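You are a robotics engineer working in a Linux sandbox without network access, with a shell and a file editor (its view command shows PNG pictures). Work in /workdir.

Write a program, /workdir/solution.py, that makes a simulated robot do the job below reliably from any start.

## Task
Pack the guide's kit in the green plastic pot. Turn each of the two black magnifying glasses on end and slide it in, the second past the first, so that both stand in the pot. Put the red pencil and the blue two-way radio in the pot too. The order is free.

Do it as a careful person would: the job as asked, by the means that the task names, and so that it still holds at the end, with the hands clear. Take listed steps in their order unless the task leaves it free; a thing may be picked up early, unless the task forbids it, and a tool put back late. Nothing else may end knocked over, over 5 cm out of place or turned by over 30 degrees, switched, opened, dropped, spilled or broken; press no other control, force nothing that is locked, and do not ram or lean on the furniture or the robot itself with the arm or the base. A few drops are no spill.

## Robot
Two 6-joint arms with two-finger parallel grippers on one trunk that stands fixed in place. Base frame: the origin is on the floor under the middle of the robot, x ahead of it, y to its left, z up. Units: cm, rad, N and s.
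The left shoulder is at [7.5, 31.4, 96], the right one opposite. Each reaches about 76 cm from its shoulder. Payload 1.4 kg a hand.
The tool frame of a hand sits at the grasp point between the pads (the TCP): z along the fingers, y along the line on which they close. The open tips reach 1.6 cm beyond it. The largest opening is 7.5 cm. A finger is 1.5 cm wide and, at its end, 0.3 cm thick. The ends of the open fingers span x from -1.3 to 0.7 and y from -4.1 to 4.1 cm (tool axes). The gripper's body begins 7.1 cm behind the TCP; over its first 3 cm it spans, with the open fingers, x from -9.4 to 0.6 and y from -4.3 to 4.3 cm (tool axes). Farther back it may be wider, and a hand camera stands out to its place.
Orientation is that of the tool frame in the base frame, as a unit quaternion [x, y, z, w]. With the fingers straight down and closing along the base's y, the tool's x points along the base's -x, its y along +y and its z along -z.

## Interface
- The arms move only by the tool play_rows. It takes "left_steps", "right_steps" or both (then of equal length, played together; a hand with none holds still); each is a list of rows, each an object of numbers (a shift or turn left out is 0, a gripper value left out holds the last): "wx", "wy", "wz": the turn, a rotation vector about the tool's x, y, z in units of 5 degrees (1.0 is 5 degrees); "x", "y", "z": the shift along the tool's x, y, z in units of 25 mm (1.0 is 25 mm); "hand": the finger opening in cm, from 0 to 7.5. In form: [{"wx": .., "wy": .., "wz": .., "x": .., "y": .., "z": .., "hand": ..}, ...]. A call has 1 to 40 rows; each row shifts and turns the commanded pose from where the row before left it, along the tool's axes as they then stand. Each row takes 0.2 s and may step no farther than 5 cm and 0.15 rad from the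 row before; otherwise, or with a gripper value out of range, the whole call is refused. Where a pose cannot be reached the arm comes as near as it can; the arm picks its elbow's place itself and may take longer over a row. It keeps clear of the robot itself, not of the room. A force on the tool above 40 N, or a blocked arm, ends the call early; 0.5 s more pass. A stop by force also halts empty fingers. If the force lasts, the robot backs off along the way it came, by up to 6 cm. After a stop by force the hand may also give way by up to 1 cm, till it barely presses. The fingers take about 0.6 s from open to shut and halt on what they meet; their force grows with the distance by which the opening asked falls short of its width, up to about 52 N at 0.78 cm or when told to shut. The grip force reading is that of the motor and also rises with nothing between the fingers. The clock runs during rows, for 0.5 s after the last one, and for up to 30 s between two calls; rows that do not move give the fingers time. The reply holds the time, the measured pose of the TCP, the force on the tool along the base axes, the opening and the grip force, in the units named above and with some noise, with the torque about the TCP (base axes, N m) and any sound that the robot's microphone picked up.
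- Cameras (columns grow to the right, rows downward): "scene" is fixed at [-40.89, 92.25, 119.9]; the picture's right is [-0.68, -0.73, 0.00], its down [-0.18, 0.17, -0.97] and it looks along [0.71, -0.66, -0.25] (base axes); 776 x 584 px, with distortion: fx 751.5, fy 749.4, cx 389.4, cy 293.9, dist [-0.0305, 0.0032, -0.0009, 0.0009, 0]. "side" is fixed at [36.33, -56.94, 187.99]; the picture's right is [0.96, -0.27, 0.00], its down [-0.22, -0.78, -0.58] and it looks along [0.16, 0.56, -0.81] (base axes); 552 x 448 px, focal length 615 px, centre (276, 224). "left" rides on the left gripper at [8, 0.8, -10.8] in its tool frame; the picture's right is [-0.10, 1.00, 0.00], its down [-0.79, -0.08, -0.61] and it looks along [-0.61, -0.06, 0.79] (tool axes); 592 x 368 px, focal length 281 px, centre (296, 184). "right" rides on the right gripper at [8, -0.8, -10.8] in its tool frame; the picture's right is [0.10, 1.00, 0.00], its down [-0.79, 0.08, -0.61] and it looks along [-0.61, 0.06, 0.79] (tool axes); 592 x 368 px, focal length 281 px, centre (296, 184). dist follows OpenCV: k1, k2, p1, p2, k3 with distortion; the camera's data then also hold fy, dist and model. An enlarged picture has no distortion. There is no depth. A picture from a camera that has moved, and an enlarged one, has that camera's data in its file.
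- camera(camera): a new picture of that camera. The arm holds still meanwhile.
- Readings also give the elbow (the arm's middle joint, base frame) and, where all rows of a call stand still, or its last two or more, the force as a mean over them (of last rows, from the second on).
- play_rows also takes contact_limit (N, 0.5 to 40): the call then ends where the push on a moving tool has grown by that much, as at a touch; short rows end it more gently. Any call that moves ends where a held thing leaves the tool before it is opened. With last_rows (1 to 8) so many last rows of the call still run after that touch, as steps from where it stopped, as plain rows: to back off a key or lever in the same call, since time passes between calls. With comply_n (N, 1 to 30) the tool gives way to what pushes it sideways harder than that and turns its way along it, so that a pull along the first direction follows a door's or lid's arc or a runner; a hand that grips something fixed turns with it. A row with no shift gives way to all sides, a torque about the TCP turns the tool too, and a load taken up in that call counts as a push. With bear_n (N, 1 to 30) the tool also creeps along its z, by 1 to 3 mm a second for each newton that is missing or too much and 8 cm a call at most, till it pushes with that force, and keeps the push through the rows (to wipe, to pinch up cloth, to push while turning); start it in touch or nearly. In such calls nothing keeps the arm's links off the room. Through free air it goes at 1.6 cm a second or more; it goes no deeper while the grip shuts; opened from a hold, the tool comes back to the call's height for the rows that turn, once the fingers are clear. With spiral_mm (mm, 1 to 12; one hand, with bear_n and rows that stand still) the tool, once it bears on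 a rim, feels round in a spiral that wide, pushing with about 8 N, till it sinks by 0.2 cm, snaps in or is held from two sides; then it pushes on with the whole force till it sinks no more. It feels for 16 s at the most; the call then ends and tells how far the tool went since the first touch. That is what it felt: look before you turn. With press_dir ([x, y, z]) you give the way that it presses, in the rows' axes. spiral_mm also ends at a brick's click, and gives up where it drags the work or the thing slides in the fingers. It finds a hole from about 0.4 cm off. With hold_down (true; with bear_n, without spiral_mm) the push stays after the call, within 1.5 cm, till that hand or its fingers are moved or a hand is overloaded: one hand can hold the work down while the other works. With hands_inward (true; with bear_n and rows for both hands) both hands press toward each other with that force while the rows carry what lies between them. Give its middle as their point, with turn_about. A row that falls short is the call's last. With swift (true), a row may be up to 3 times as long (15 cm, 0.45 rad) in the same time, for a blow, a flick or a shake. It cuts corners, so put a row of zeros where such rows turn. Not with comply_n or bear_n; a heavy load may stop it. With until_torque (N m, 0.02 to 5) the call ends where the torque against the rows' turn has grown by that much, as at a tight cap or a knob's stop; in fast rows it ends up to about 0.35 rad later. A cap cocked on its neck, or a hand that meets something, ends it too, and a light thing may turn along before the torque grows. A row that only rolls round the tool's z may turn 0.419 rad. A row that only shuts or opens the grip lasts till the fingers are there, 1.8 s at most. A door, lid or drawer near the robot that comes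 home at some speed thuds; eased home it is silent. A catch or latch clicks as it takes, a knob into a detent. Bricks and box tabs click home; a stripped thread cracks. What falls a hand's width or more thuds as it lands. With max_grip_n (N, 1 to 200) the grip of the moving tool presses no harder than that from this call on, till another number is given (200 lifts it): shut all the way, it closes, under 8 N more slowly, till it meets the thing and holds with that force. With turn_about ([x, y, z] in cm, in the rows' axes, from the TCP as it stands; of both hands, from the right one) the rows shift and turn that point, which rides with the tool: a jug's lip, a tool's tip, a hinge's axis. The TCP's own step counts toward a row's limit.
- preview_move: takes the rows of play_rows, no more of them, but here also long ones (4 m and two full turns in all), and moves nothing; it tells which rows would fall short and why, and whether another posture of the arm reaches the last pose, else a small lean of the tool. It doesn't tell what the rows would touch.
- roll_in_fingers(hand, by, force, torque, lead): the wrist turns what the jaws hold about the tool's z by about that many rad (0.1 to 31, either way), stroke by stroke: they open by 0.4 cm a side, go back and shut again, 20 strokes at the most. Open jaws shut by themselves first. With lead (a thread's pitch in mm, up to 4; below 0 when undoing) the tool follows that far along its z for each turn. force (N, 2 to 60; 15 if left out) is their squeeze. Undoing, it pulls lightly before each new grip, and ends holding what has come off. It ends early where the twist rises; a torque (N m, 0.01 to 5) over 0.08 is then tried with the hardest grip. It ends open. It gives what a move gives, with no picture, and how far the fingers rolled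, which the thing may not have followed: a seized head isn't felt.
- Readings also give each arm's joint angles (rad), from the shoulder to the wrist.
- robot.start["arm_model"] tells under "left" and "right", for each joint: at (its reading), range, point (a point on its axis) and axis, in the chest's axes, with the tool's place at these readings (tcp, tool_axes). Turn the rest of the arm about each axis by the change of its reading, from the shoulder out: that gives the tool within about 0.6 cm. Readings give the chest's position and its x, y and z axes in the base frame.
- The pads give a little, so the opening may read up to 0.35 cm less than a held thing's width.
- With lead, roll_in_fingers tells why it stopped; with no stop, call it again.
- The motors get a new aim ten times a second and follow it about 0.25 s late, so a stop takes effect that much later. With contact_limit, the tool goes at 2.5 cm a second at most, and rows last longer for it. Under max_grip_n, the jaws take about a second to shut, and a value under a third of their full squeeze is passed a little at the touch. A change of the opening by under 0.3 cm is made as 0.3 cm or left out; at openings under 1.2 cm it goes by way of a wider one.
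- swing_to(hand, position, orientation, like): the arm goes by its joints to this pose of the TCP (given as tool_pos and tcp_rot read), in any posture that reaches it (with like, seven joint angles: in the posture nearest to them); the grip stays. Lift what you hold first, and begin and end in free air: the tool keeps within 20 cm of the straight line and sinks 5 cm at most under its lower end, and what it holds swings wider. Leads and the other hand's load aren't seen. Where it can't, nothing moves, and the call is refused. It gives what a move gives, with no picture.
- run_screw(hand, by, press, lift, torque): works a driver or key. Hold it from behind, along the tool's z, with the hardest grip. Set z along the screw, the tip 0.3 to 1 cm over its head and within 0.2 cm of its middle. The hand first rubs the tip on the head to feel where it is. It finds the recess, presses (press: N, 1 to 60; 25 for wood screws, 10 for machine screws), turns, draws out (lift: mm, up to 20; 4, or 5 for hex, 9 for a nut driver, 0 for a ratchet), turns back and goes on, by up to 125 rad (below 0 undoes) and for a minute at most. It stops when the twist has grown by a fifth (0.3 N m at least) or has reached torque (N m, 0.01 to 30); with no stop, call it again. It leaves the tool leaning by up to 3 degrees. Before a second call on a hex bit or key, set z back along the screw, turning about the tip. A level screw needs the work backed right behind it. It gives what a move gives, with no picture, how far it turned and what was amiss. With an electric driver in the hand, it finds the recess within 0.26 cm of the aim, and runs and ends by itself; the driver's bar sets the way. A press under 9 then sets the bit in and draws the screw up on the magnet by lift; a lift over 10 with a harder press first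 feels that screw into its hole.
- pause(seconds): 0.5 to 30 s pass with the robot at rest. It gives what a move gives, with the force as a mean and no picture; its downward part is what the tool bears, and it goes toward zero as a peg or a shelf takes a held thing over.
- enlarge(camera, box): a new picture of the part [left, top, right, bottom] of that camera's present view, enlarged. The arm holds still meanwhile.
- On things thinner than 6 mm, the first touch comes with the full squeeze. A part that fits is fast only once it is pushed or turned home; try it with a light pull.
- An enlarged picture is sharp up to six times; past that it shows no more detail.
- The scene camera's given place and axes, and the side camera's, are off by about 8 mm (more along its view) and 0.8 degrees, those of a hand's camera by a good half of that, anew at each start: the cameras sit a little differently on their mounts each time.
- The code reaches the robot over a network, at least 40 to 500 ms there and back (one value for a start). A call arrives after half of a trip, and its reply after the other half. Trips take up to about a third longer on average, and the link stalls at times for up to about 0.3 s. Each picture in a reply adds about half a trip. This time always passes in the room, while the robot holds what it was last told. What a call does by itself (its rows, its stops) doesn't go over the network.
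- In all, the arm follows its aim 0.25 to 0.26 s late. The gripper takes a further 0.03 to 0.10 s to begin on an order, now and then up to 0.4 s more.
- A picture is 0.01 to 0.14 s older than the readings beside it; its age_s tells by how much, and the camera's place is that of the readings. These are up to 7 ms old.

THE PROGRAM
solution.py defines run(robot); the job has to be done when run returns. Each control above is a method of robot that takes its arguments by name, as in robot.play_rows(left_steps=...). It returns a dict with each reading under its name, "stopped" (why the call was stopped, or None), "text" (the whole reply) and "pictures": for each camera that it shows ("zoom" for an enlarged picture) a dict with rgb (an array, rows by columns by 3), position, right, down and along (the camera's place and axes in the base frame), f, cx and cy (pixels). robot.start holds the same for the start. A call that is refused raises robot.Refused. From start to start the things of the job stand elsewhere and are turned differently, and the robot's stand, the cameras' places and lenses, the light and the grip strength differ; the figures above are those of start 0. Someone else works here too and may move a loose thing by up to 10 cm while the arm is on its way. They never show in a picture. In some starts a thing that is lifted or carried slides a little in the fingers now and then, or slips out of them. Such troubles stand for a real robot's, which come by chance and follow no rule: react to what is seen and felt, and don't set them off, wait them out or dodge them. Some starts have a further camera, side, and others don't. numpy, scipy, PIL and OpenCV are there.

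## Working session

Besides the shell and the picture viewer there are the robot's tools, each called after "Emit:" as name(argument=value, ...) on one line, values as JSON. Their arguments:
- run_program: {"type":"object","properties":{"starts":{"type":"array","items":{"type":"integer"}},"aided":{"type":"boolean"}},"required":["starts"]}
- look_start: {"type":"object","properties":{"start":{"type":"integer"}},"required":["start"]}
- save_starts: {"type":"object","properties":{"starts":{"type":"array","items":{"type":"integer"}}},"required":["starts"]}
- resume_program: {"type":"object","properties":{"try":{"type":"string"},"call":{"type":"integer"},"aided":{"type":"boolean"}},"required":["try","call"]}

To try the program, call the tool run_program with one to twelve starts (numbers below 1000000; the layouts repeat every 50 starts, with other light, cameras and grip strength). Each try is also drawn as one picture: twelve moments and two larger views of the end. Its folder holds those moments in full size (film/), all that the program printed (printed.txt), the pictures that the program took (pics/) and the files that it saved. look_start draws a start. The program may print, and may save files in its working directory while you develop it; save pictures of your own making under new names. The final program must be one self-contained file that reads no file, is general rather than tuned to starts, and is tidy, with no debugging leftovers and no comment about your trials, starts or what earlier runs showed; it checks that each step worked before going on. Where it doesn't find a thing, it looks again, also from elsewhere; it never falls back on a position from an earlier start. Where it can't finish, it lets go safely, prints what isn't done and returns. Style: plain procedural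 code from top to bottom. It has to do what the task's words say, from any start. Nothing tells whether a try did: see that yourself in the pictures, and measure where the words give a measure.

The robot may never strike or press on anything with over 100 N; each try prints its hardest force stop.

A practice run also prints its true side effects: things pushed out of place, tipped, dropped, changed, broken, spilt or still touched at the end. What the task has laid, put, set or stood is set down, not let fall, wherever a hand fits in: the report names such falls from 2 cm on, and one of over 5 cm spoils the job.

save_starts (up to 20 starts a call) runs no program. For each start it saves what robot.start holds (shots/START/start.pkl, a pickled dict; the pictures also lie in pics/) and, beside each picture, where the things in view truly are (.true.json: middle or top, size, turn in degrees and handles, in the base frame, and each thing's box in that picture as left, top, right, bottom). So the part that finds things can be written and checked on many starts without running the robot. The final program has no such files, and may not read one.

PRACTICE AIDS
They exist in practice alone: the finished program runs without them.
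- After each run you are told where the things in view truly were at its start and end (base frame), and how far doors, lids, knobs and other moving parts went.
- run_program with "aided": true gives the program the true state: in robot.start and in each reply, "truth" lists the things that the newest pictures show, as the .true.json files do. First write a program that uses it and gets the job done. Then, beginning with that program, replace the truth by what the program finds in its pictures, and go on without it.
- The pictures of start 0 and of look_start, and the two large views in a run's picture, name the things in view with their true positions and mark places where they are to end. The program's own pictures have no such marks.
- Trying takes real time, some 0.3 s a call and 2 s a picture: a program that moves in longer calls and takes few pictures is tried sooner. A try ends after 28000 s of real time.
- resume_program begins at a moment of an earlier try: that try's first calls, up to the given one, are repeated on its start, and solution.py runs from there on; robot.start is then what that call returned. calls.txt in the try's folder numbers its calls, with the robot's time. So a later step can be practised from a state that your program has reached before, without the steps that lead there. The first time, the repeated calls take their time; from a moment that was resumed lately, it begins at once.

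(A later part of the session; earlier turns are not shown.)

```bash
cd /workdir && cat src/e_move.py src/f_act.py
```

```text
# ---------------------------------------------------------------- moving

SMALL_STEP = spread_of(8, 2)
PRESSED = 1.5  # how far the command lies beyond the tool when it bears lightly


class Setback(Exception):
    """A step did not go as meant; the robot looks again and tries anew."""


def rows_through(start, poses, stride):
    rows = []
    for pose in poses:
        change = difference(pose, start)
        count = int(max(np.linalg.norm(change[3:]) / stride, np.linalg.norm(change[:3]) / (0.045 * stride))) + 1
        for _ in range(count):
            local = change.reshape(2, 3) @ start[:3, :3] / count / [[5 * DEG], [2.5]]
            rows.append(dict(zip(('wx', 'wy', 'wz', 'x', 'y', 'z'), local.ravel().tolist())))
            start = nudge(start, change / count)
    return rows


def play(world, hand, rows, **options):
    try:
        world.now = world.robot.play_rows(**{hand + '_steps': rows}, **options)
        warnings = [line for line in world.now['text'].split('\n') if 'out of reach' in line or 'leant' in line]
        trouble = world.now['stopped'] or ' '.join(warnings)
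    except world.robot.Refused as refusal:
        trouble = str(refusal)
    if trouble:
        world.aim = {either: read_pose(world.now, either) for either in HANDS}
        raise Setback(trouble)


def command(world, hand, aims, stride=2.5):
    aims = within_reach(world.shoulder[hand], np.asarray(aims))
    rows = rows_through(world.aim[hand], aims, stride)
    world.aim[hand] = aims[-1]
    for first in range(0, len(rows), 40):
        play(world, hand, rows[first:first + 40])


def follow(world, hand, path, stride=2.5):
    """Moves the true tool through free air along the path.

    Rows go on from the commanded pose, which isn't read back. In free air it can't lie far from the tool's reading.
    """
    command(world, hand, np.asarray(path) @ inverse(world.error[hand]), stride)
    read = read_pose(world.now, hand)[:3, 3]
    world.aim[hand] = frame(world.aim[hand][:3, :3], read + np.clip(world.aim[hand][:3, 3] - read, -0.7, 0.7))


def settle(world, hand, goal, tolerance=0.25):
    """Works off what the soft joints fall short of the goal."""
    for _ in range(4):
        short = difference(goal, tool_pose(world, hand))
        if np.linalg.norm(short[3:]) < tolerance and np.linalg.norm(short[:3]) < tolerance * 4 * DEG:
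            return
        command(world, hand, [nudge(world.aim[hand], 0.8 * np.clip(short, -SMALL_STEP, SMALL_STEP))])


def surroundings(world, hand):
    other = other_hand(hand)
    return obstacles(world) + arm_obstacle(world, other, [tool_pose(world, other)], 1.5)


def travel(world, hand, goal):
    """Takes the tool to the goal by a clear path. What is known of its error holds only in part in the new posture."""
    path = plan_path(world, hand, goal, surroundings(world, hand))
    if path is None:
        raise Setback(f'no clear way for the {hand} hand')
    change = difference(goal, path[0])
    far = np.linalg.norm(change[3:]) + 20 * np.linalg.norm(change[:3]) + np.ptp(path[:, 2, 3])
    if far > 15:
        world.error[hand] = part_of(world.error[hand], 0.7, 0.4)
    follow(world, hand, path[2::2] if far > 30 else path[4::4], 2.5 if held_by(world, hand) else 3.0)


def step(world, hand, goal, stride=1.5, leeway=3.0):
    """A short straight move that keeps the allowance made for the soft joints. If it is held up, it stops pressing."""
    command(world, hand, [nudge(world.aim[hand], difference(goal, tool_pose(world, hand)))], stride)
    #D print('  step lag', difference(goal, tool_pose(world, hand))[3:])
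    if np.linalg.norm(difference(goal, tool_pose(world, hand))[3:]) > leeway:
        command(world, hand, [read_pose(world.now, hand)])
        raise Setback(f'something is in the way of the {hand} hand')


def rise(world, hand, height):
    follow(world, hand, [shift(height * Z) @ tool_pose(world, hand)], 1.5)


def withdraw(world, hand):
    follow(world, hand, [standoff(tool_pose(world, hand))], 1.5)


def touch_down(world, hand, depth):
    """Lets the tool sink by about depth at the most, till it bears lightly on something."""
    down = -read_pose(world.now, hand)[2, :3]
    play(world, hand, [{'z': 0.0}] * int(depth / 0.32 + 3), bear_n=3, press_dir=down.tolist())
    world.aim[hand] = frame(world.aim[hand][:3, :3], read_pose(world.now, hand)[:3, 3] - PRESSED * Z)


def set_grip(world, hand, gap):
    if abs(opening(world, hand) - gap) > 0.3:
        play(world, hand, [{'hand': float(gap)}])


# ---------------------------------------------------------------- looking about

def overlook(hand, aside=38):
    """A tool pose out of the way, from which the hand's camera sees the counter."""
    return shift([26, aside if hand == 'left' else -aside, 103]) @ pointing(0, 75 * DEG)


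def survey(world):
    """Looks at the counter from several places, to fit the cameras and to map the room."""
    shots = [(world.now, hand, world.now['pictures'][hand]) for hand in HANDS]
    for hand in HANDS:
        raised = shift(max(102 - tool_pose(world, hand)[2, 3], 0) * Z) @ tool_pose(world, hand)
        with suppress(Setback):
            follow(world, hand, [raised, overlook(hand)], 3.0)
    for hand in HANDS:
        for aside in (6, 38):
            with suppress(Setback):
                follow(world, hand, [overlook(hand, aside)], 3.0)
            shots.append((world.now, hand, world.robot.camera(camera=hand)['pictures'][hand]))
        calibrate_mount(world, hand, [picture for _, name, picture in shots if name == hand])
    views = [take_view(world, name) for name in world.fixed]
    for readings, hand, picture in shots:
        world.now = readings
        views.append(view_from(world, hand, picture))
    locate(world, views, world.things)
    map_room(world, [view for view in views if view.name in HANDS])
    for view in views:
        if view.name in world.fixed and sum(s.view is view for t in world.things for s in t.sightings) > 2:
            world.fixed[view.name].pose, world.fixed[view.name].spread = view.body.pose, spread_of(0.15, 0.2)
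    world.error = {hand: np.eye(4) for hand in HANDS}


def park(world, hand):
    if np.linalg.norm(difference(tool_pose(world, hand), overlook(hand))[3:]) > 3:
        travel(world, hand, overlook(hand))
    set_grip(world, hand, 7.5)


def search(world, thing):
    """Looks for a thing that is out of sight, from one place after another."""
    if not thing.sightings:
        look(world, doubted=[thing])
    for hand, aside in [('left', 38), ('left', 6), ('right', 6), ('left', 22), ('right', 22)]:
        if thing.sightings:
            return
        park(world, other_hand(hand))
        travel(world, hand, overlook(hand, aside))
        set_grip(world, hand, 7.5)
        look(world, doubted=[thing])


def watch(world, hand, target, busy):
    """Takes a free hand to where its camera sees the target well, and across the scene camera's line of sight.

    It keeps clear of the other arm at the tool poses busy, and out of the fixed cameras' way.
    """
    bearing, distance, rising, swing = combinations(np.arange(-100, 101, 10) * DEG, [32, 39, 46, 54, 62],
                                                    np.arange(15, 56, 10) * DEG, np.arange(-30, 31, 15) * DEG)
    eyes = target - distance[:, None] * pointing(bearing, rising)[:, :3, 2]
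    tools = shift(eyes) @ pointing(bearing + swing, rising + 27 * DEG) @ shift(-world.mount[hand][:3, 3])
    around = obstacles(world) + arm_obstacle(world, other_hand(hand), busy, 4.5)
    cost = risk(world, around, hand, tools[:, None], 7.5) * 3
    lines = eyes[:, None] + (target - eyes)[:, None] * np.linspace(0.1, 0.6, 8)[:, None]
    cost += np.maximum(2 - gaps(world, around, lines, 0.0).min(1), 0) * 0.3
    centres, radii = arm_balls(world.shoulder[hand], tools, 7.5)
    sights = {name: unit(camera.pose[:3, 3] - target) for name, camera in world.fixed.items()}
    for name, sight in sights.items():
        nearest = target + np.maximum((centres - target) @ sight, 0)[..., None] * sight
        cost += (2 if name == 'scene' else 1) * ramp((np.linalg.norm(centres - nearest, axis=-1) - radii).min(1), 9, 2)
    apart = np.abs(np.sin(bearing - np.arctan2(sights['scene'][1], sights['scene'][0])))
    cost += 4 * (1 - apart) ** 2 + 0.03 * distance + 1.5 * np.abs(rising - 38 * DEG) + np.abs(swing)
    for goal in tools[np.argsort(cost)[:min((cost < 12).sum(), 60):3]]:
        if plan_path(world, hand, goal, surroundings(world, hand)) is not None:
            return travel(world, hand, goal)
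    return park(world, hand)


# ---------------------------------------------------------------- taking and putting

LIGHT_GRIP, FULL_GRIP = 10, 200


def holds(world, thing):
    return 0.4 * thing.shape.width < opening(world, thing.hand) < thing.shape.width + 0.6


def check_hold(world, thing):
    if not holds(world, thing):
        raise Setback(f'the {thing.name} is not in the fingers')


def close_in(world, thing, hand, grip):
    """Brings the open hand to the standoff of its grip, going by the pictures. Gives the grip's tool pose."""
    seen = settled(thing.shape, thing.pose, thing.rest)
    travel(world, hand, standoff(seen @ grip))
    for _ in range(3):
        look(world)
        if not thing.sightings:
            raise Setback(f'the {thing.name} is not where it was')
        thing.pose = max(ends_of(thing), key=lambda pose: pose[:3, 2] @ seen[:3, 2])
        goal = settled(thing.shape, thing.pose, thing.rest) @ grip
        if np.linalg.norm(difference(goal, seen @ grip) * [8, 8, 8, 1, 1, 1]) > 3:
            raise Setback(f'the {thing.name} has been moved')
        off = difference(standoff(goal), tool_pose(world, hand))
        #D print('  hover off', off[:3] / DEG, off[3:])
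        settle(world, hand, standoff(goal))
        guided = any(sighting.view.name == hand for sighting in thing.sightings)
        if guided and np.linalg.norm(off * [15, 15, 15, 1, 1, 1]) < 1.2:
            break
    if not guided:
        raise Setback(f'the camera of the {hand} hand does not show the {thing.name}')
    return goal


def fetch(world, thing, hand, grip):
    """Takes a thing from the counter and lifts it a little. If it lies, the fingertips feel for the counter."""
    park(world, other_hand(hand))
    set_grip(world, hand, thing.shape.gap)
    flat = not upright(thing.rest)
    goal = shift(1.2 * flat * Z) @ close_in(world, thing, hand, grip)
    step(world, hand, goal)
    settle(world, hand, goal)
    if flat:
        touch_down(world, hand, 2.0)
        set_grip(world, hand, thing.shape.width + 0.8)
        touch_down(world, hand, 0.5)
    #D off = difference(shift(-1.2 * flat * Z) @ goal, tool_pose(world, hand)); print('  grasp off', off[:3] / DEG, off[3:])
    thing.state, thing.hand, thing.in_hand = 'held', hand, inverse(grip)
    play(world, hand, [{'hand': 0.0}], max_grip_n=LIGHT_GRIP if has_fallen(thing) else FULL_GRIP)
    #D print('  width', opening(world, hand), world.now[hand + '_finger_force'])
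    check_hold(world, thing)
    if has_fallen(thing):
        swing_upright(world, thing)
    else:
        rise(world, hand, 3.5)
    check_hold(world, thing)


def swing_upright(world, thing):
    """Lifts a fallen radio by its lightly held antenna, so that it comes to hang from it, and then grips it firmly."""
    with suppress(Setback):
        rise(world, thing.hand, HANG)
    play(world, thing.hand, [{'hand': 0.0}], max_grip_n=FULL_GRIP)
    thing.in_hand, thing.rest = inverse(hanging(inverse(thing.in_hand), thing.rest)), proper_rest(thing)
    check_hold(world, thing)
    #D before = thing.in_hand
    look(world)
    #D print('  swung', difference(thing.in_hand, before)[:3] / DEG, 'axis', thing.pose[:3, 2])


def note_release(world, thing):
    """Notes that a thing has left the fingers, into the pot or onto the counter."""
    thing.pose, thing.hand, thing.sightings = tool_pose(world, thing.hand) @ thing.in_hand, None, []
    thing.state = 'packed' if over_pot(world, thing) else 'counter'
    thing.released = shift(-world.pot.pose[:3, 3]) @ thing.pose
    if thing.state == 'counter':
        thing.pose = settled(thing.shape, thing.pose)


def over_pot(world, thing):
    return np.linalg.norm((middle_of(thing) - world.pot.pose[:3, 3])[:2]) < POT_RADIUS - 0.5


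def let_go(world, thing):
    hand = thing.hand
    note_release(world, thing)
    for gap in (0.4, 1.2):
        with suppress(Setback):
            set_grip(world, hand, thing.shape.width + gap)


def put_down(world, thing, spot):
    hand = thing.hand
    park(world, other_hand(hand))
    travel(world, hand, shift(HOVER * Z) @ spot @ inverse(thing.in_hand))
    check_hold(world, thing)
    look(world)
    goal = spot @ inverse(thing.in_hand)
    settle(world, hand, shift(HOVER * Z) @ goal, 0.6)
    step(world, hand, shift(1.2 * Z) @ goal)
    settle(world, hand, shift(1.2 * Z) @ goal)
    touch_down(world, hand, 2.5)
    let_go(world, thing)
    set_grip(world, hand, thing.shape.gap)
    withdraw(world, hand)
    look(world)


def check_pot(world, place_before, leeway):
    if not world.pot.sightings or np.linalg.norm(world.pot.pose[:3, 3] - place_before) > leeway:
        raise Setback('the pot is not where it was')


def line_up(world, thing, berth):
    """Brings the held thing over its berth, going by the pictures. Gives the berth, rolled a little to suit it."""
    pot = world.pot.pose[:3, 3]
    for _ in range(5):
        look(world, at_pot=True)
        check_hold(world, thing)
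        check_pot(world, pot, 2.5)
        rolled = berth @ turn(Z, np.clip(difference(thing.pose, berth[0])[2], -8 * DEG, 8 * DEG))
        off = np.linalg.norm(difference(in_pot(world, rolled[0]), thing.pose) * [10, 10, 4, 1, 1, 0.15])
        #D d = difference(in_pot(world, rolled[0]), thing.pose); print('  line up', d[:3] / DEG, d[3:])
        if off < 0.55:
            break
        settle(world, thing.hand, in_pot(world, rolled[0]) @ inverse(thing.in_hand), 0.2)
    if off > 1.5:
        raise Setback(f'the {thing.name} cannot be lined up with the pot')
    return rolled


def check_way_in(world, thing, pot, leeway):
    """Makes sure that neither pot nor thing is pushed aside. Half hidden, the thing shows too poorly to steer by."""
    in_hand, error = thing.in_hand, dict(world.error)
    expected = tool_pose(world, thing.hand) @ in_hand
    look(world, at_pot=True)
    aside = np.linalg.norm((middle_of(thing) - middle_of(thing, expected))[:2])
    #D print('  aside %.1f pot %.1f' % (aside, np.linalg.norm(world.pot.pose[:3, 3] - pot)))
    thing.pose, thing.in_hand, world.error = expected, in_hand, error
    check_hold(world, thing)
    check_pot(world, pot, 1.0)
    if aside > leeway:
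        raise Setback(f'the {thing.name} has met something in the pot')


def insert(world, thing, berth):
    """Slides the held thing down into the pot and lets it go on the floor, or on what it meets just above that."""
    hand = thing.hand
    tools = in_pot(world, berth) @ inverse(thing.in_hand)
    path = plan_path(world, hand, tools[0], obstacles(world))
    if path is None:
        raise Setback(f'no clear way to the pot with the {thing.name}')
    watch(world, other_hand(hand), world.pot.pose[:3, 3] + 14 * Z, [*path[::4], standoff(tools[-1]), tools[-2]])
    travel(world, hand, tools[0])
    berth = line_up(world, thing, berth)
    pot = world.pot.pose[:3, 3]
    _, within, deep, down, leaning = tools = in_pot(world, berth) @ inverse(thing.in_hand)
    if clearance(world, surroundings(world, hand), hand, tools[-2:], opening(world, hand)).min() < -1:
        raise Setback(f'no room for the hand as the {thing.name} now sits in it')
    thing.tried.append(berth[0, :2, 3])
    step(world, hand, within)
    check_way_in(world, thing, pot, 1.8)
    step(world, hand, deep, 1.0, 2.0)
    check_way_in(world, thing, pot, np.inf)
    step(world, hand, shift(1.0 * Z) @ down, 1.0, 1.8)
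    with suppress(Setback):
        step(world, hand, shift(0.2 * Z) @ leaning, 1.0, 1.5)
    let_go(world, thing)
    withdraw(world, hand)
    look(world, at_pot=True)


# ---------------------------------------------------------------- the job

MOST_STEPS, MOST_SETBACKS = 24, 8


def back_off(world, hand):
    """Gets a hand clear of what it is near: a load goes straight up, an empty hand back along its fingers."""
    thing = held_by(world, hand)
    if thing is not None and holds(world, thing):
        thing.pose = tool_pose(world, hand) @ thing.in_hand
        lack = COUNTER_Z + POT_HEIGHT * over_pot(world, thing) + 3.5 - balls_of(thing)[:, 2].min()
        if lack > 1:
            rise(world, hand, lack)
        return
    if thing is not None:
        note_release(world, thing)
        set_grip(world, hand, max(thing.shape.gap, min(opening(world, hand) + 1, 7.5)))
    tool = tool_pose(world, hand)
    if tool[2, 3] < COUNTER_Z + 4 or clearance(world, obstacles(world), hand, tool, opening(world, hand)) < 1.5:
        withdraw(world, hand)


def stand_back(world, doubted=()):
    """Takes the hands out of the way and finds out how things lie."""
    for hand in HANDS:
        with suppress(Setback):
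            back_off(world, hand)
    for hand in HANDS * 2:
        if held_by(world, hand) is None:
            with suppress(Setback):
                park(world, hand)
    look(world, doubted=doubted)


def attempt(world, action, thing):
    """Runs an action and recovers if it meets a setback. Tells whether it went well."""
    try:
        action(world, thing)
    except Setback as setback:
        print('Setback:', setback)
        stand_back(world)
        return False
    return True


def advance(world, thing):
    """One step toward the pot: takes the thing up, or puts it down again or in. Only what works leaves no mark."""
    #D dev_state(world, ('advance', thing.name))
    if thing.state == 'held':
        check_hold(world, thing)
    plan = plan_fetch(world, thing) if thing.state == 'counter' else onward_plan(world, thing)
    #D dev_plan(thing, plan)
    if not np.isfinite(plan.cost):
        raise Setback(f'the {thing.name} cannot be reached')
    failures = world.failures[plan.hand]
    if thing.state == 'counter':
        failures.append(thing.pose @ plan.grip)
        fetch(world, thing, plan.hand, plan.grip)
    elif plan.berth is None:
        failures.append(plan.spot @ plan.grip)
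        put_down(world, thing, plan.spot)
    else:
        failures.append(in_pot(world, plan.berth[0]) @ plan.grip)
        insert(world, thing, plan.berth)
    failures.pop()


def set_aside(world, thing):
    """Puts a held thing down on the best free spot that its hand reaches."""
    around, grip = obstacles(world, thing), inverse(thing.in_hand)
    spots, cost = free_spots(world, around, thing)
    cost += reach_costs(world, around, spots, grip[None], thing.shape.gap)[HANDS.index(thing.hand), :, 0]
    world.failures[thing.hand].append(spots[cost.argmin()] @ grip)
    put_down(world, thing, spots[cost.argmin()])


def pack(world, thing):
    """Works on one thing till it is seen in the pot. After too many setbacks it is left on the counter."""
    world.failures, setbacks = {hand: [] for hand in HANDS}, 0
    for _ in range(MOST_STEPS):
        if thing.state != 'held':
            attempt(world, search, thing)
            if thing.state == 'packed' or not thing.sightings:
                return
        setbacks += not attempt(world, advance, thing)
        if setbacks >= MOST_SETBACKS:
            break
    for _ in range(4):
        if thing.state == 'held':
            attempt(world, set_aside, thing)


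def packing_order(world):
    """What is left to pack: the glasses, the easier one first, then the radio, then the pencil."""
    def rank(thing):
        ease = plan_fetch(world, thing).cost if thing.kind == 'glass' and thing.pose is not None else np.inf
        return ('glass', 'radio', 'pencil').index(thing.kind), ease

    return sorted((thing for thing in in_state(world, 'counter') if thing is not world.pot), key=rank)


def run(robot):
    world = new_world(robot)
    survey(world)
    attempt(world, search, world.pot)
    if world.pot.pose is None:
        print('Not done: the pot was not found.')
        return
    for _ in range(2):
        order = packing_order(world)
        for thing in order:
            if not in_state(world, 'held'):
                pack(world, thing)
        if order:
            stand_back(world, doubted=world.things)
    missing = [thing.name for thing in world.things[1:] if thing.state != 'packed']
    print('Not in the pot: ' + ', '.join(missing) if missing else 'The kit is packed.')
```

```bash
cd /workdir && cat src/c_world.py
```

```text
# ---------------------------------------------------------------- what the robot knows

MOST_ERROR = spread_of(8, 2)


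def read_pose(reply, hand):
    return frame(Rotation.from_quat(reply[hand + '_tcp_rot']).as_matrix(), reply[hand + '_tool_pos'])


def tool_pose(world, hand):
    """Where the tool truly is: its reading, put right by what the pictures showed."""
    return read_pose(world.now, hand) @ world.error[hand]


def part_of(error, of_turn, of_shift):
    return nudge(np.eye(4), difference(error, np.eye(4)) * np.repeat([of_turn, of_shift], 3))


def opening(world, hand):
    return world.now[hand + '_grip_width']


def in_state(world, state):
    """The things that are on the 'counter', 'held' or 'packed'."""
    return [thing for thing in world.things if thing.state == state]


def new_world(robot):
    start = robot.start
    world = SimpleNamespace(robot=robot, now=start, shoulder={}, aim={}, error={}, mount={}, fixed={}, room=None,
                            failures={hand: [] for hand in HANDS})
    for hand in HANDS:
        points = np.array(start['arm_model'][hand]['point']) + start['chest position']
        world.shoulder[hand] = np.array([points[0, 0], points[0, 1], points[1, 2]])
        world.aim[hand] = read_pose(start, hand)
        world.error[hand] = np.eye(4)
        world.mount[hand] = inverse(world.aim[hand]) @ picture_pose(start['pictures'][hand])
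    for name, picture in start['pictures'].items():
        if name not in HANDS:
            world.fixed[name] = SimpleNamespace(picture=picture, pose=picture_pose(picture), spread=spread_of(0.6, 0.7))
    names = {'pot': 'pot', 'first glass': 'glass', 'second glass': 'glass', 'pencil': 'pencil', 'radio': 'radio'}
    world.things = [SimpleNamespace(name=name, kind=kind, shape=SHAPES[kind], pose=None, state='counter', hand=None,
                                    sightings=[], tried=[]) for name, kind in names.items()]
    world.pot = world.things[0]
    return world


def robot_parts(world, hand):
    links = link_frames(world.shoulder[hand], joints_for(world.shoulder[hand], read_pose(world.now, hand)))
    clouds = [place(link, part) for link, parts in zip(links, link_parts()) for part in parts]
    return clouds, [place(tool_pose(world, hand), part) for part in hand_parts(opening(world, hand))]


def view_from(world, name, picture):
    if name in HANDS:
        view = make_view(picture, name, body_at(tool_pose(world, name), spread_of(2.5, 0.5)), world.mount[name])
        view.read = read_pose(world.now, name)
        view.body.expected = view.read @ part_of(world.error[name], 0.6, 0.5)
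    else:
        view = make_view(picture, name, body_at(world.fixed[name].pose, world.fixed[name].spread), np.eye(4))
    for hand in HANDS:
        links, parts = robot_parts(world, hand)
        if hand == name:
            block(view, parts[:-3], 0.25 if world.room else 1.0)
        else:
            block(view, links + parts, 1.2 if name in HANDS else 0.6)
    return view


def take_view(world, name, focus=None):
    """A new picture; a fixed camera's is enlarged to the points in focus. Gives None if these are out of its sight."""
    if name in HANDS or focus is None:
        return view_from(world, name, world.robot.camera(camera=name)['pictures'][name])
    picture = world.fixed[name].picture
    local = place(inverse(world.fixed[name].pose), focus)
    pixels = local[:, :2] / local[:, 2:] * picture['f'] + [picture['cx'], picture['cy']]
    size = picture['rgb'].shape[1::-1]
    low, high = np.clip(pixels.min(0), 0, size).astype(int), np.clip(pixels.max(0), 0, size).astype(int)
    if (high - low).min() < 40:
        return None
    reply = world.robot.enlarge(camera=name, box=[*low.tolist(), *high.tolist()])
    return view_from(world, name, reply['pictures']['zoom'])


def rest_of(shape, pose):
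    flipped = [rest @ turn(Z, np.pi) for rest in shape.rests if len(shape.rests) == 1]
    return max(shape.rests + flipped, key=lambda rest: rest[2, :3] @ pose[2, :3])


def settled(shape, pose, rest=None):
    """The nearest pose in which the thing rests on the counter."""
    rest = rest_of(shape, pose) if rest is None else rest
    axis = 0 if upright(rest) else 2
    level = turn(Z, np.arctan2(*pose[1::-1, axis]) - np.arctan2(*rest[1::-1, axis])) @ rest
    middle = shape.balls[:, :3].mean(0, keepdims=True)
    offset = (place(pose, middle) - place(level, middle))[0]
    return shift([offset[0], offset[1], COUNTER_Z]) @ level


def balls_of(thing, pose=None):
    return np.c_[place(thing.pose if pose is None else pose, thing.shape.balls[:, :3]), thing.shape.balls[:, 3]]


def middle_of(thing, pose=None):
    return balls_of(thing, pose)[:, :3].mean(0)


def expected_share(views, shape, pose):
    return sum(outline(view, shape.parts, pose)[3] for view in views)


def sightings_near(views, shape, pose, doubt):
    """Looks in each picture by itself for a thing near its resting pose, since the cameras' poses are in doubt."""
    found = []
    for view in views:
        if expected_share([view], shape, pose) > 0.07:
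            wide = max(doubt, 2.2 * (view.name in HANDS))
            found += fit_near([view], shape, [pose], shape.hub, spread_of([0, 0, 4], [wide, wide, 0]), AS_SEEN, 1200)
    return found


def search_counter(thing, views):
    """Finds a thing anywhere on the counter, by choice near where it last was, and gives its sightings."""
    shape, best, best_merit = thing.shape, [], 0.3
    for rests, lead in [(rests, view) for rests in (shape.rests[:1], shape.rests[1:]) if rests for view in views]:
        poses = resting_poses(lead, shape, rests)
        if not len(poses):
            continue
        score = likeness([lead], shape, poses)
        if thing.pose is not None:
            score -= 0.003 * np.linalg.norm(place(poses, shape.hub[None])[:, 0] - middle_of(thing), axis=1)
        likely = np.argsort(-score)[:3000]
        poses, score = poses[likely], score[likely]
        found = best_fit([lead], shape, poses, score + (likeness(views, shape, poses) - 0.25) * (score > 0.26), AS_SEEN, 3)
        if support(found) < 0.3:
            continue
        pose = settled(shape, found[0].body.pose)
        found += sightings_near([view for view in views if view is not lead], shape, pose, 2.5)
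        expected = expected_share(views, shape, pose)
        merit = support(found) - 0.25 * expected
        if merit > best_merit:
            best, best_merit = found, merit
        if best_merit > max(0.25 * expected, 0.55):
            break
    return best


def tied(sightings, body):
    for sighting in sightings:
        sighting.body = body
    return sightings


def cameras_of(views):
    return list({id(view.body): view.body for view in views}.values())


def hide_behind(view, thing, pose):
    """Notes what a thing hides in a picture, so that the same pixels are not taken for another."""
    clouds = [place(pose, cloud) for _, cloud in thing.shape.parts]
    if thing.kind == 'pot':
        depth = project(view, clouds[1])[1]
        mouth = paint(view, [place(pose, disc(POT_RADIUS - 0.5, POT_HEIGHT, corners=24))]) > 0
        limit = np.where(mouth, depth.max() + 12, depth.min())
        view.blocked = np.where(paint(view, clouds) > 0, np.minimum(view.blocked, limit), view.blocked)
    else:
        block(view, clouds, 0.15, 3.0 if thing.kind == 'glass' else 0.0)


def find_in_place(thing, views, bodies, sightings):
    """Gives the sightings of a thing that is still where it was, or nearly."""
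    body = body_at(settled(thing.shape, thing.pose), UNMOVED)
    found = tied(sightings_near(views, thing.shape, body.pose, 0.5), body)
    before = [other.pose for other in bodies]
    adjust(bodies + [body], sightings + found, (20, 5, 2, 1, 0.4, 0.2, 0.1))
    found = [sighting for sighting in found if sighting.error < 2.5]
    strained = np.linalg.norm(difference(body.pose @ shift(thing.shape.hub), body.expected @ shift(thing.shape.hub))[3:])
    if strained > 1.2 or support(found) < 0.3 * expected_share(views, thing.shape, body.pose):
        for other, pose in zip(bodies, before):
            other.pose = pose
        return []
    return found


def find_anywhere(thing, views, bodies, sightings):
    """Gives the sightings of a thing wherever on the counter it is."""
    shape, found = thing.shape, search_counter(thing, views)
    if not found:
        return []
    body = body_at(settled(shape, found[0].body.pose), RESTING)
    adjust(bodies + [body], sightings + tied(found, body), (20, 5, 2, 1, 0.4, 0.2))
    hub = shift(place(body.pose, shape.hub[None])[0])
    poses = hub @ turn(Z, np.arange(1 if thing.kind == 'pot' else 120) * 3 * DEG) @ inverse(hub) @ body.pose
    again = best_fit(views, shape, poses, likeness(views, shape, poses) + 0.2, RESTING, 2)
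    if support(again) > 0.9 * support(found):
        found, body.pose = again, again[0].body.pose
        body.expected = settled(shape, body.pose)
    return tied(found, body)


def find_in_hand(world, thing, views):
    """Gives the sightings of a held thing, which may have swung or rolled in the fingers."""
    own = next(view for view in views if view.name == thing.hand)
    shape, pivot, expected = thing.shape, inverse(thing.in_hand)[:3, 3], own.body.pose @ thing.in_hand
    swung = own.body.pose @ turn(Y, np.array([-30, -15, 15, 30]) * DEG) @ thing.in_hand
    rolled = expected @ shift(pivot) @ turn(Z, np.array([-20, 20]) * DEG) @ shift(-pivot)
    strew = spread_of([6, 6, 1 if thing.kind == 'pencil' else 6], 0.7)
    found = fit_near([view for view in views if view is not own], shape, [expected, expected, *swung, *rolled], pivot,
                     strew, spread_of(4, 1), 3000)
    body = body_at(found[0].body.pose if found else expected, LOOSE)
    body.holder, body.in_hand = own.body, thing.in_hand
    found += fit_near([own], shape, [expected, body.pose], pivot, strew / 2, spread_of(3, 0.8), 1500)
    return tied(found, body)


def find_in_pot(world, thing, views):
    """Gives the sightings of a packed thing: as it last stood, or else toppled from where it was let go."""
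    shape, released = thing.shape, in_pot(world, thing.released)
    unmoved = trace(views, shape.parts, thing.pose, spread_of(1.2, 0.25))
    if support(unmoved) > 0.6 * expected_share(views, shape, thing.pose):
        return unmoved
    poses = np.concatenate([scatter(released[None], shape.hub, spread_of([15, 15, 8], 1.2) * size, count)
                            for size, count in ((0.25, 3000), (shape.toppling, 25000))])
    lowest = (place(poses, shape.balls[:, :3])[..., 2] - shape.balls[:, 3]).min(1)
    poses = shift(np.outer(COUNTER_Z + POT_FLOOR - lowest, Z)) @ poses
    through = overlap(world.pot, shape, poses)
    poses = poses[through < max(through.min(), 0) + 0.7]
    marks = shape.balls[::3, :3]
    away = np.linalg.norm(place(poses, marks) - place(thing.pose, marks), axis=2).mean(1)
    score = likeness(views, shape, poses) + 0.1 - 0.015 * away
    moved = best_fit(views, shape, poses, score, spread_of(4, [0.5, 0.5, 0.3]), 3)
    return moved if len(moved) > 1 and support(moved) > 1.2 * support(unmoved) + 0.1 else unmoved


def in_pot(world, poses):
    return shift(world.pot.pose[:3, 3]) @ poses


def overlap(pot, shape, poses):
    """How far the thing reaches through the pot's wall at each pose."""
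    centres = place(poses, shape.balls[:, :3]) - pot.pose[:3, 3]
    out = np.linalg.norm(centres[..., :2], axis=-1) + shape.balls[:, 3] - inner_radius(centres[..., 2])
    return np.where(centres[..., 2] < POT_HEIGHT, out, -np.inf).max(-1)


def inner_radius(height):
    return 4.6 + 0.122 * height


def locate(world, views, sought):
    """Finds the things and fits them and the cameras to all pictures at once.

    Each is looked for where it last was. Those that are sought and aren't there are looked for all over the counter.
    """
    sightings, bodies = [], cameras_of(views)

    def note(thing, found):
        thing.sightings = found
        if found:
            bodies.append(found[0].body)
            sightings.extend(found)
            adjust(bodies, sightings, (5, 1, 0.4, 0.2, 0.1) if thing.state == 'held' else (0.4, 0.2, 0.1))
            move_to(world, thing, found[0].body.pose)
            for view in views:
                hide_behind(view, thing, thing.pose)

    for thing in in_state(world, 'counter'):
        note(thing, [] if thing.pose is None else find_in_place(thing, views, bodies, sightings))
        if thing is world.pot and not thing.sightings:
            note(thing, find_anywhere(thing, views, bodies, sightings))
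    for thing in in_state(world, 'held'):
        note(thing, find_in_hand(world, thing, views))
    for thing in reversed(in_state(world, 'packed')):
        note(thing, find_in_pot(world, thing, views))
    for thing in sought:
        if thing is not world.pot and (thing.state == 'packed' or not thing.sightings):
            found = find_anywhere(thing, views, bodies, sightings)
            if thing.state == 'counter' or support(found) > 1.2:
                thing.state = 'counter'
                note(thing, found)
    adjust(bodies, [s for s in sightings if s.error < 2.5], (0.1, 0.05))
    for view in views:
        if view.name in HANDS:
            error = difference(inverse(view.read) @ view.body.pose, np.eye(4))
            world.error[view.name] = nudge(np.eye(4), np.clip(error, -MOST_ERROR, MOST_ERROR))
    for thing in world.things:
        thing.sightings = [s for s in thing.sightings if s.error < 2.5]
        if thing.sightings:
            thing.pose = thing.sightings[0].body.pose
    for thing in in_state(world, 'held'):
        if thing.sightings:
            thing.in_hand = inverse(tool_pose(world, thing.hand)) @ thing.pose
        thing.pose = tool_pose(world, thing.hand) @ thing.in_hand
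    #D dev_look(world, views)


def move_to(world, thing, pose):
    """Notes a thing's new pose; what is packed goes with the pot."""
    if thing is world.pot:
        for other in in_state(world, 'packed'):
            other.pose = shift((pose[:3, 3] - thing.pose[:3, 3]) * [1, 1, 0]) @ other.pose
    thing.pose = pose


def look(world, at_pot=False, doubted=()):
    """Takes pictures with all cameras, the fixed ones enlarged to the counter or to the pot.

    The doubted things are looked for on the counter even if they should be in the pot.
    """
    #D dev_state(world, ('look', at_pot))
    if at_pot:
        focus = box([-12, 12], [-12, 12], [-1, 33]) + world.pot.pose[:3, 3]
    else:
        focus = box([world.room.front - 2, world.room.wall], [-42, 55], [COUNTER_Z, COUNTER_Z + 22])
    views = [take_view(world, name, focus) for name in (*world.fixed, *HANDS)]
    sought = [] if at_pot else in_state(world, 'counter') + [thing for thing in doubted if thing.state == 'packed']
    locate(world, [view for view in views if view is not None], sought)


def calibrate_mount(world, hand, pictures):
    """Finds where the hand's camera sits on its mount, from the outline of the open fingers in its pictures."""
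    views = [make_view(picture, hand, body_at(np.eye(4), FINE), world.mount[hand]) for picture in pictures]
    parts = [('grey', part) for part in finger_parts(opening(world, hand))[:-2]]
    for view in views:
        view.blocked[int(0.75 * view.size[1]):] = 0
    along = world.mount[hand][:3, 2]
    fits = [trace(views, parts, shift(depth * along), spread_of(0.1, 1.0), (1.4, 0.8, 0.4, 0.2)) for depth in (-1, 0, 1)]
    best = max(fits, key=support)
    if best:
        world.mount[hand] = inverse(best[0].body.pose) @ world.mount[hand]


def map_room(world, views):
    """Maps the bare counter, the wall behind it, and what else stands there, from the hands' pictures.

    What hides a large patch of the counter is taken to be tall and to reach back to the wall.
    """
    xs, ys = np.arange(20.0, 100), np.arange(-65.0, 85)
    cells = box(xs, ys, [COUNTER_Z]).reshape(len(xs), len(ys), 3)
    seen, wood = np.zeros((2,) + cells.shape[:2])
    for view in views:
        block(view, [place(t.pose, cloud) for t in world.things if t.pose is not None for _, cloud in t.shape.parts], 0.8)
        pixels, depth = project(view, cells)
        shown = visible(view, pixels, depth) & (lookup(view.blocked, pixels) == np.inf)
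        seen += shown
        wood += shown & (lookup(view.maps['wood'], pixels) > 0.5)
    bare, other = (seen > 0) & (wood >= 0.4 * seen), (seen > 0) & (wood < 0.4 * seen)
    work = (bare.sum(0) > 12) & (np.abs(ys) < 45)
    back = np.flatnonzero(bare[:, work].sum(1) > 0.4 * np.maximum((seen > 0)[:, work].sum(1), 10))[-1]
    front = max(back - int(COUNTER_DEPTH) + 1, 0)
    end = np.flatnonzero(bare[front:back].sum(0) > 12)[0]
    counter = np.zeros_like(bare)
    counter[front + 1:back + 1, end + 1:] = True
    other[back - 1:] = other[:front + 2] = other[:, :end + 4] = False
    other = cv2.morphologyEx(other.astype(np.uint8), cv2.MORPH_OPEN, np.ones((3, 3), np.uint8))
    _, patch, sizes, _ = cv2.connectedComponentsWithStats(other)
    large = other * (sizes[patch, cv2.CC_STAT_AREA] > 120)
    tall = cv2.dilate(np.maximum.accumulate(large), np.ones((3, 7), np.uint8))
    shell = (tall > cv2.erode(tall, np.ones((3, 3), np.uint8))) & counter
    points = [cells[shell] + z * Z for z in np.arange(0, 48, 1.5)] + [cells[other > tall] + z * Z for z in (1, 2.5, 4)]
    free = counter * (1 - (tall | other))
    world.room = SimpleNamespace(wall=xs[back] + 0.8, front=xs[front], points=np.vstack(points), corner=cells[0, 0, :2],
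                                 inset=cv2.distanceTransform(free, cv2.DIST_L2, 3))


def inset(world, points):
    """How far within the free part of the counter these points lie, seen from above."""
    return lookup(world.room.inset, (points[..., :2] - world.room.corner)[..., ::-1])
```

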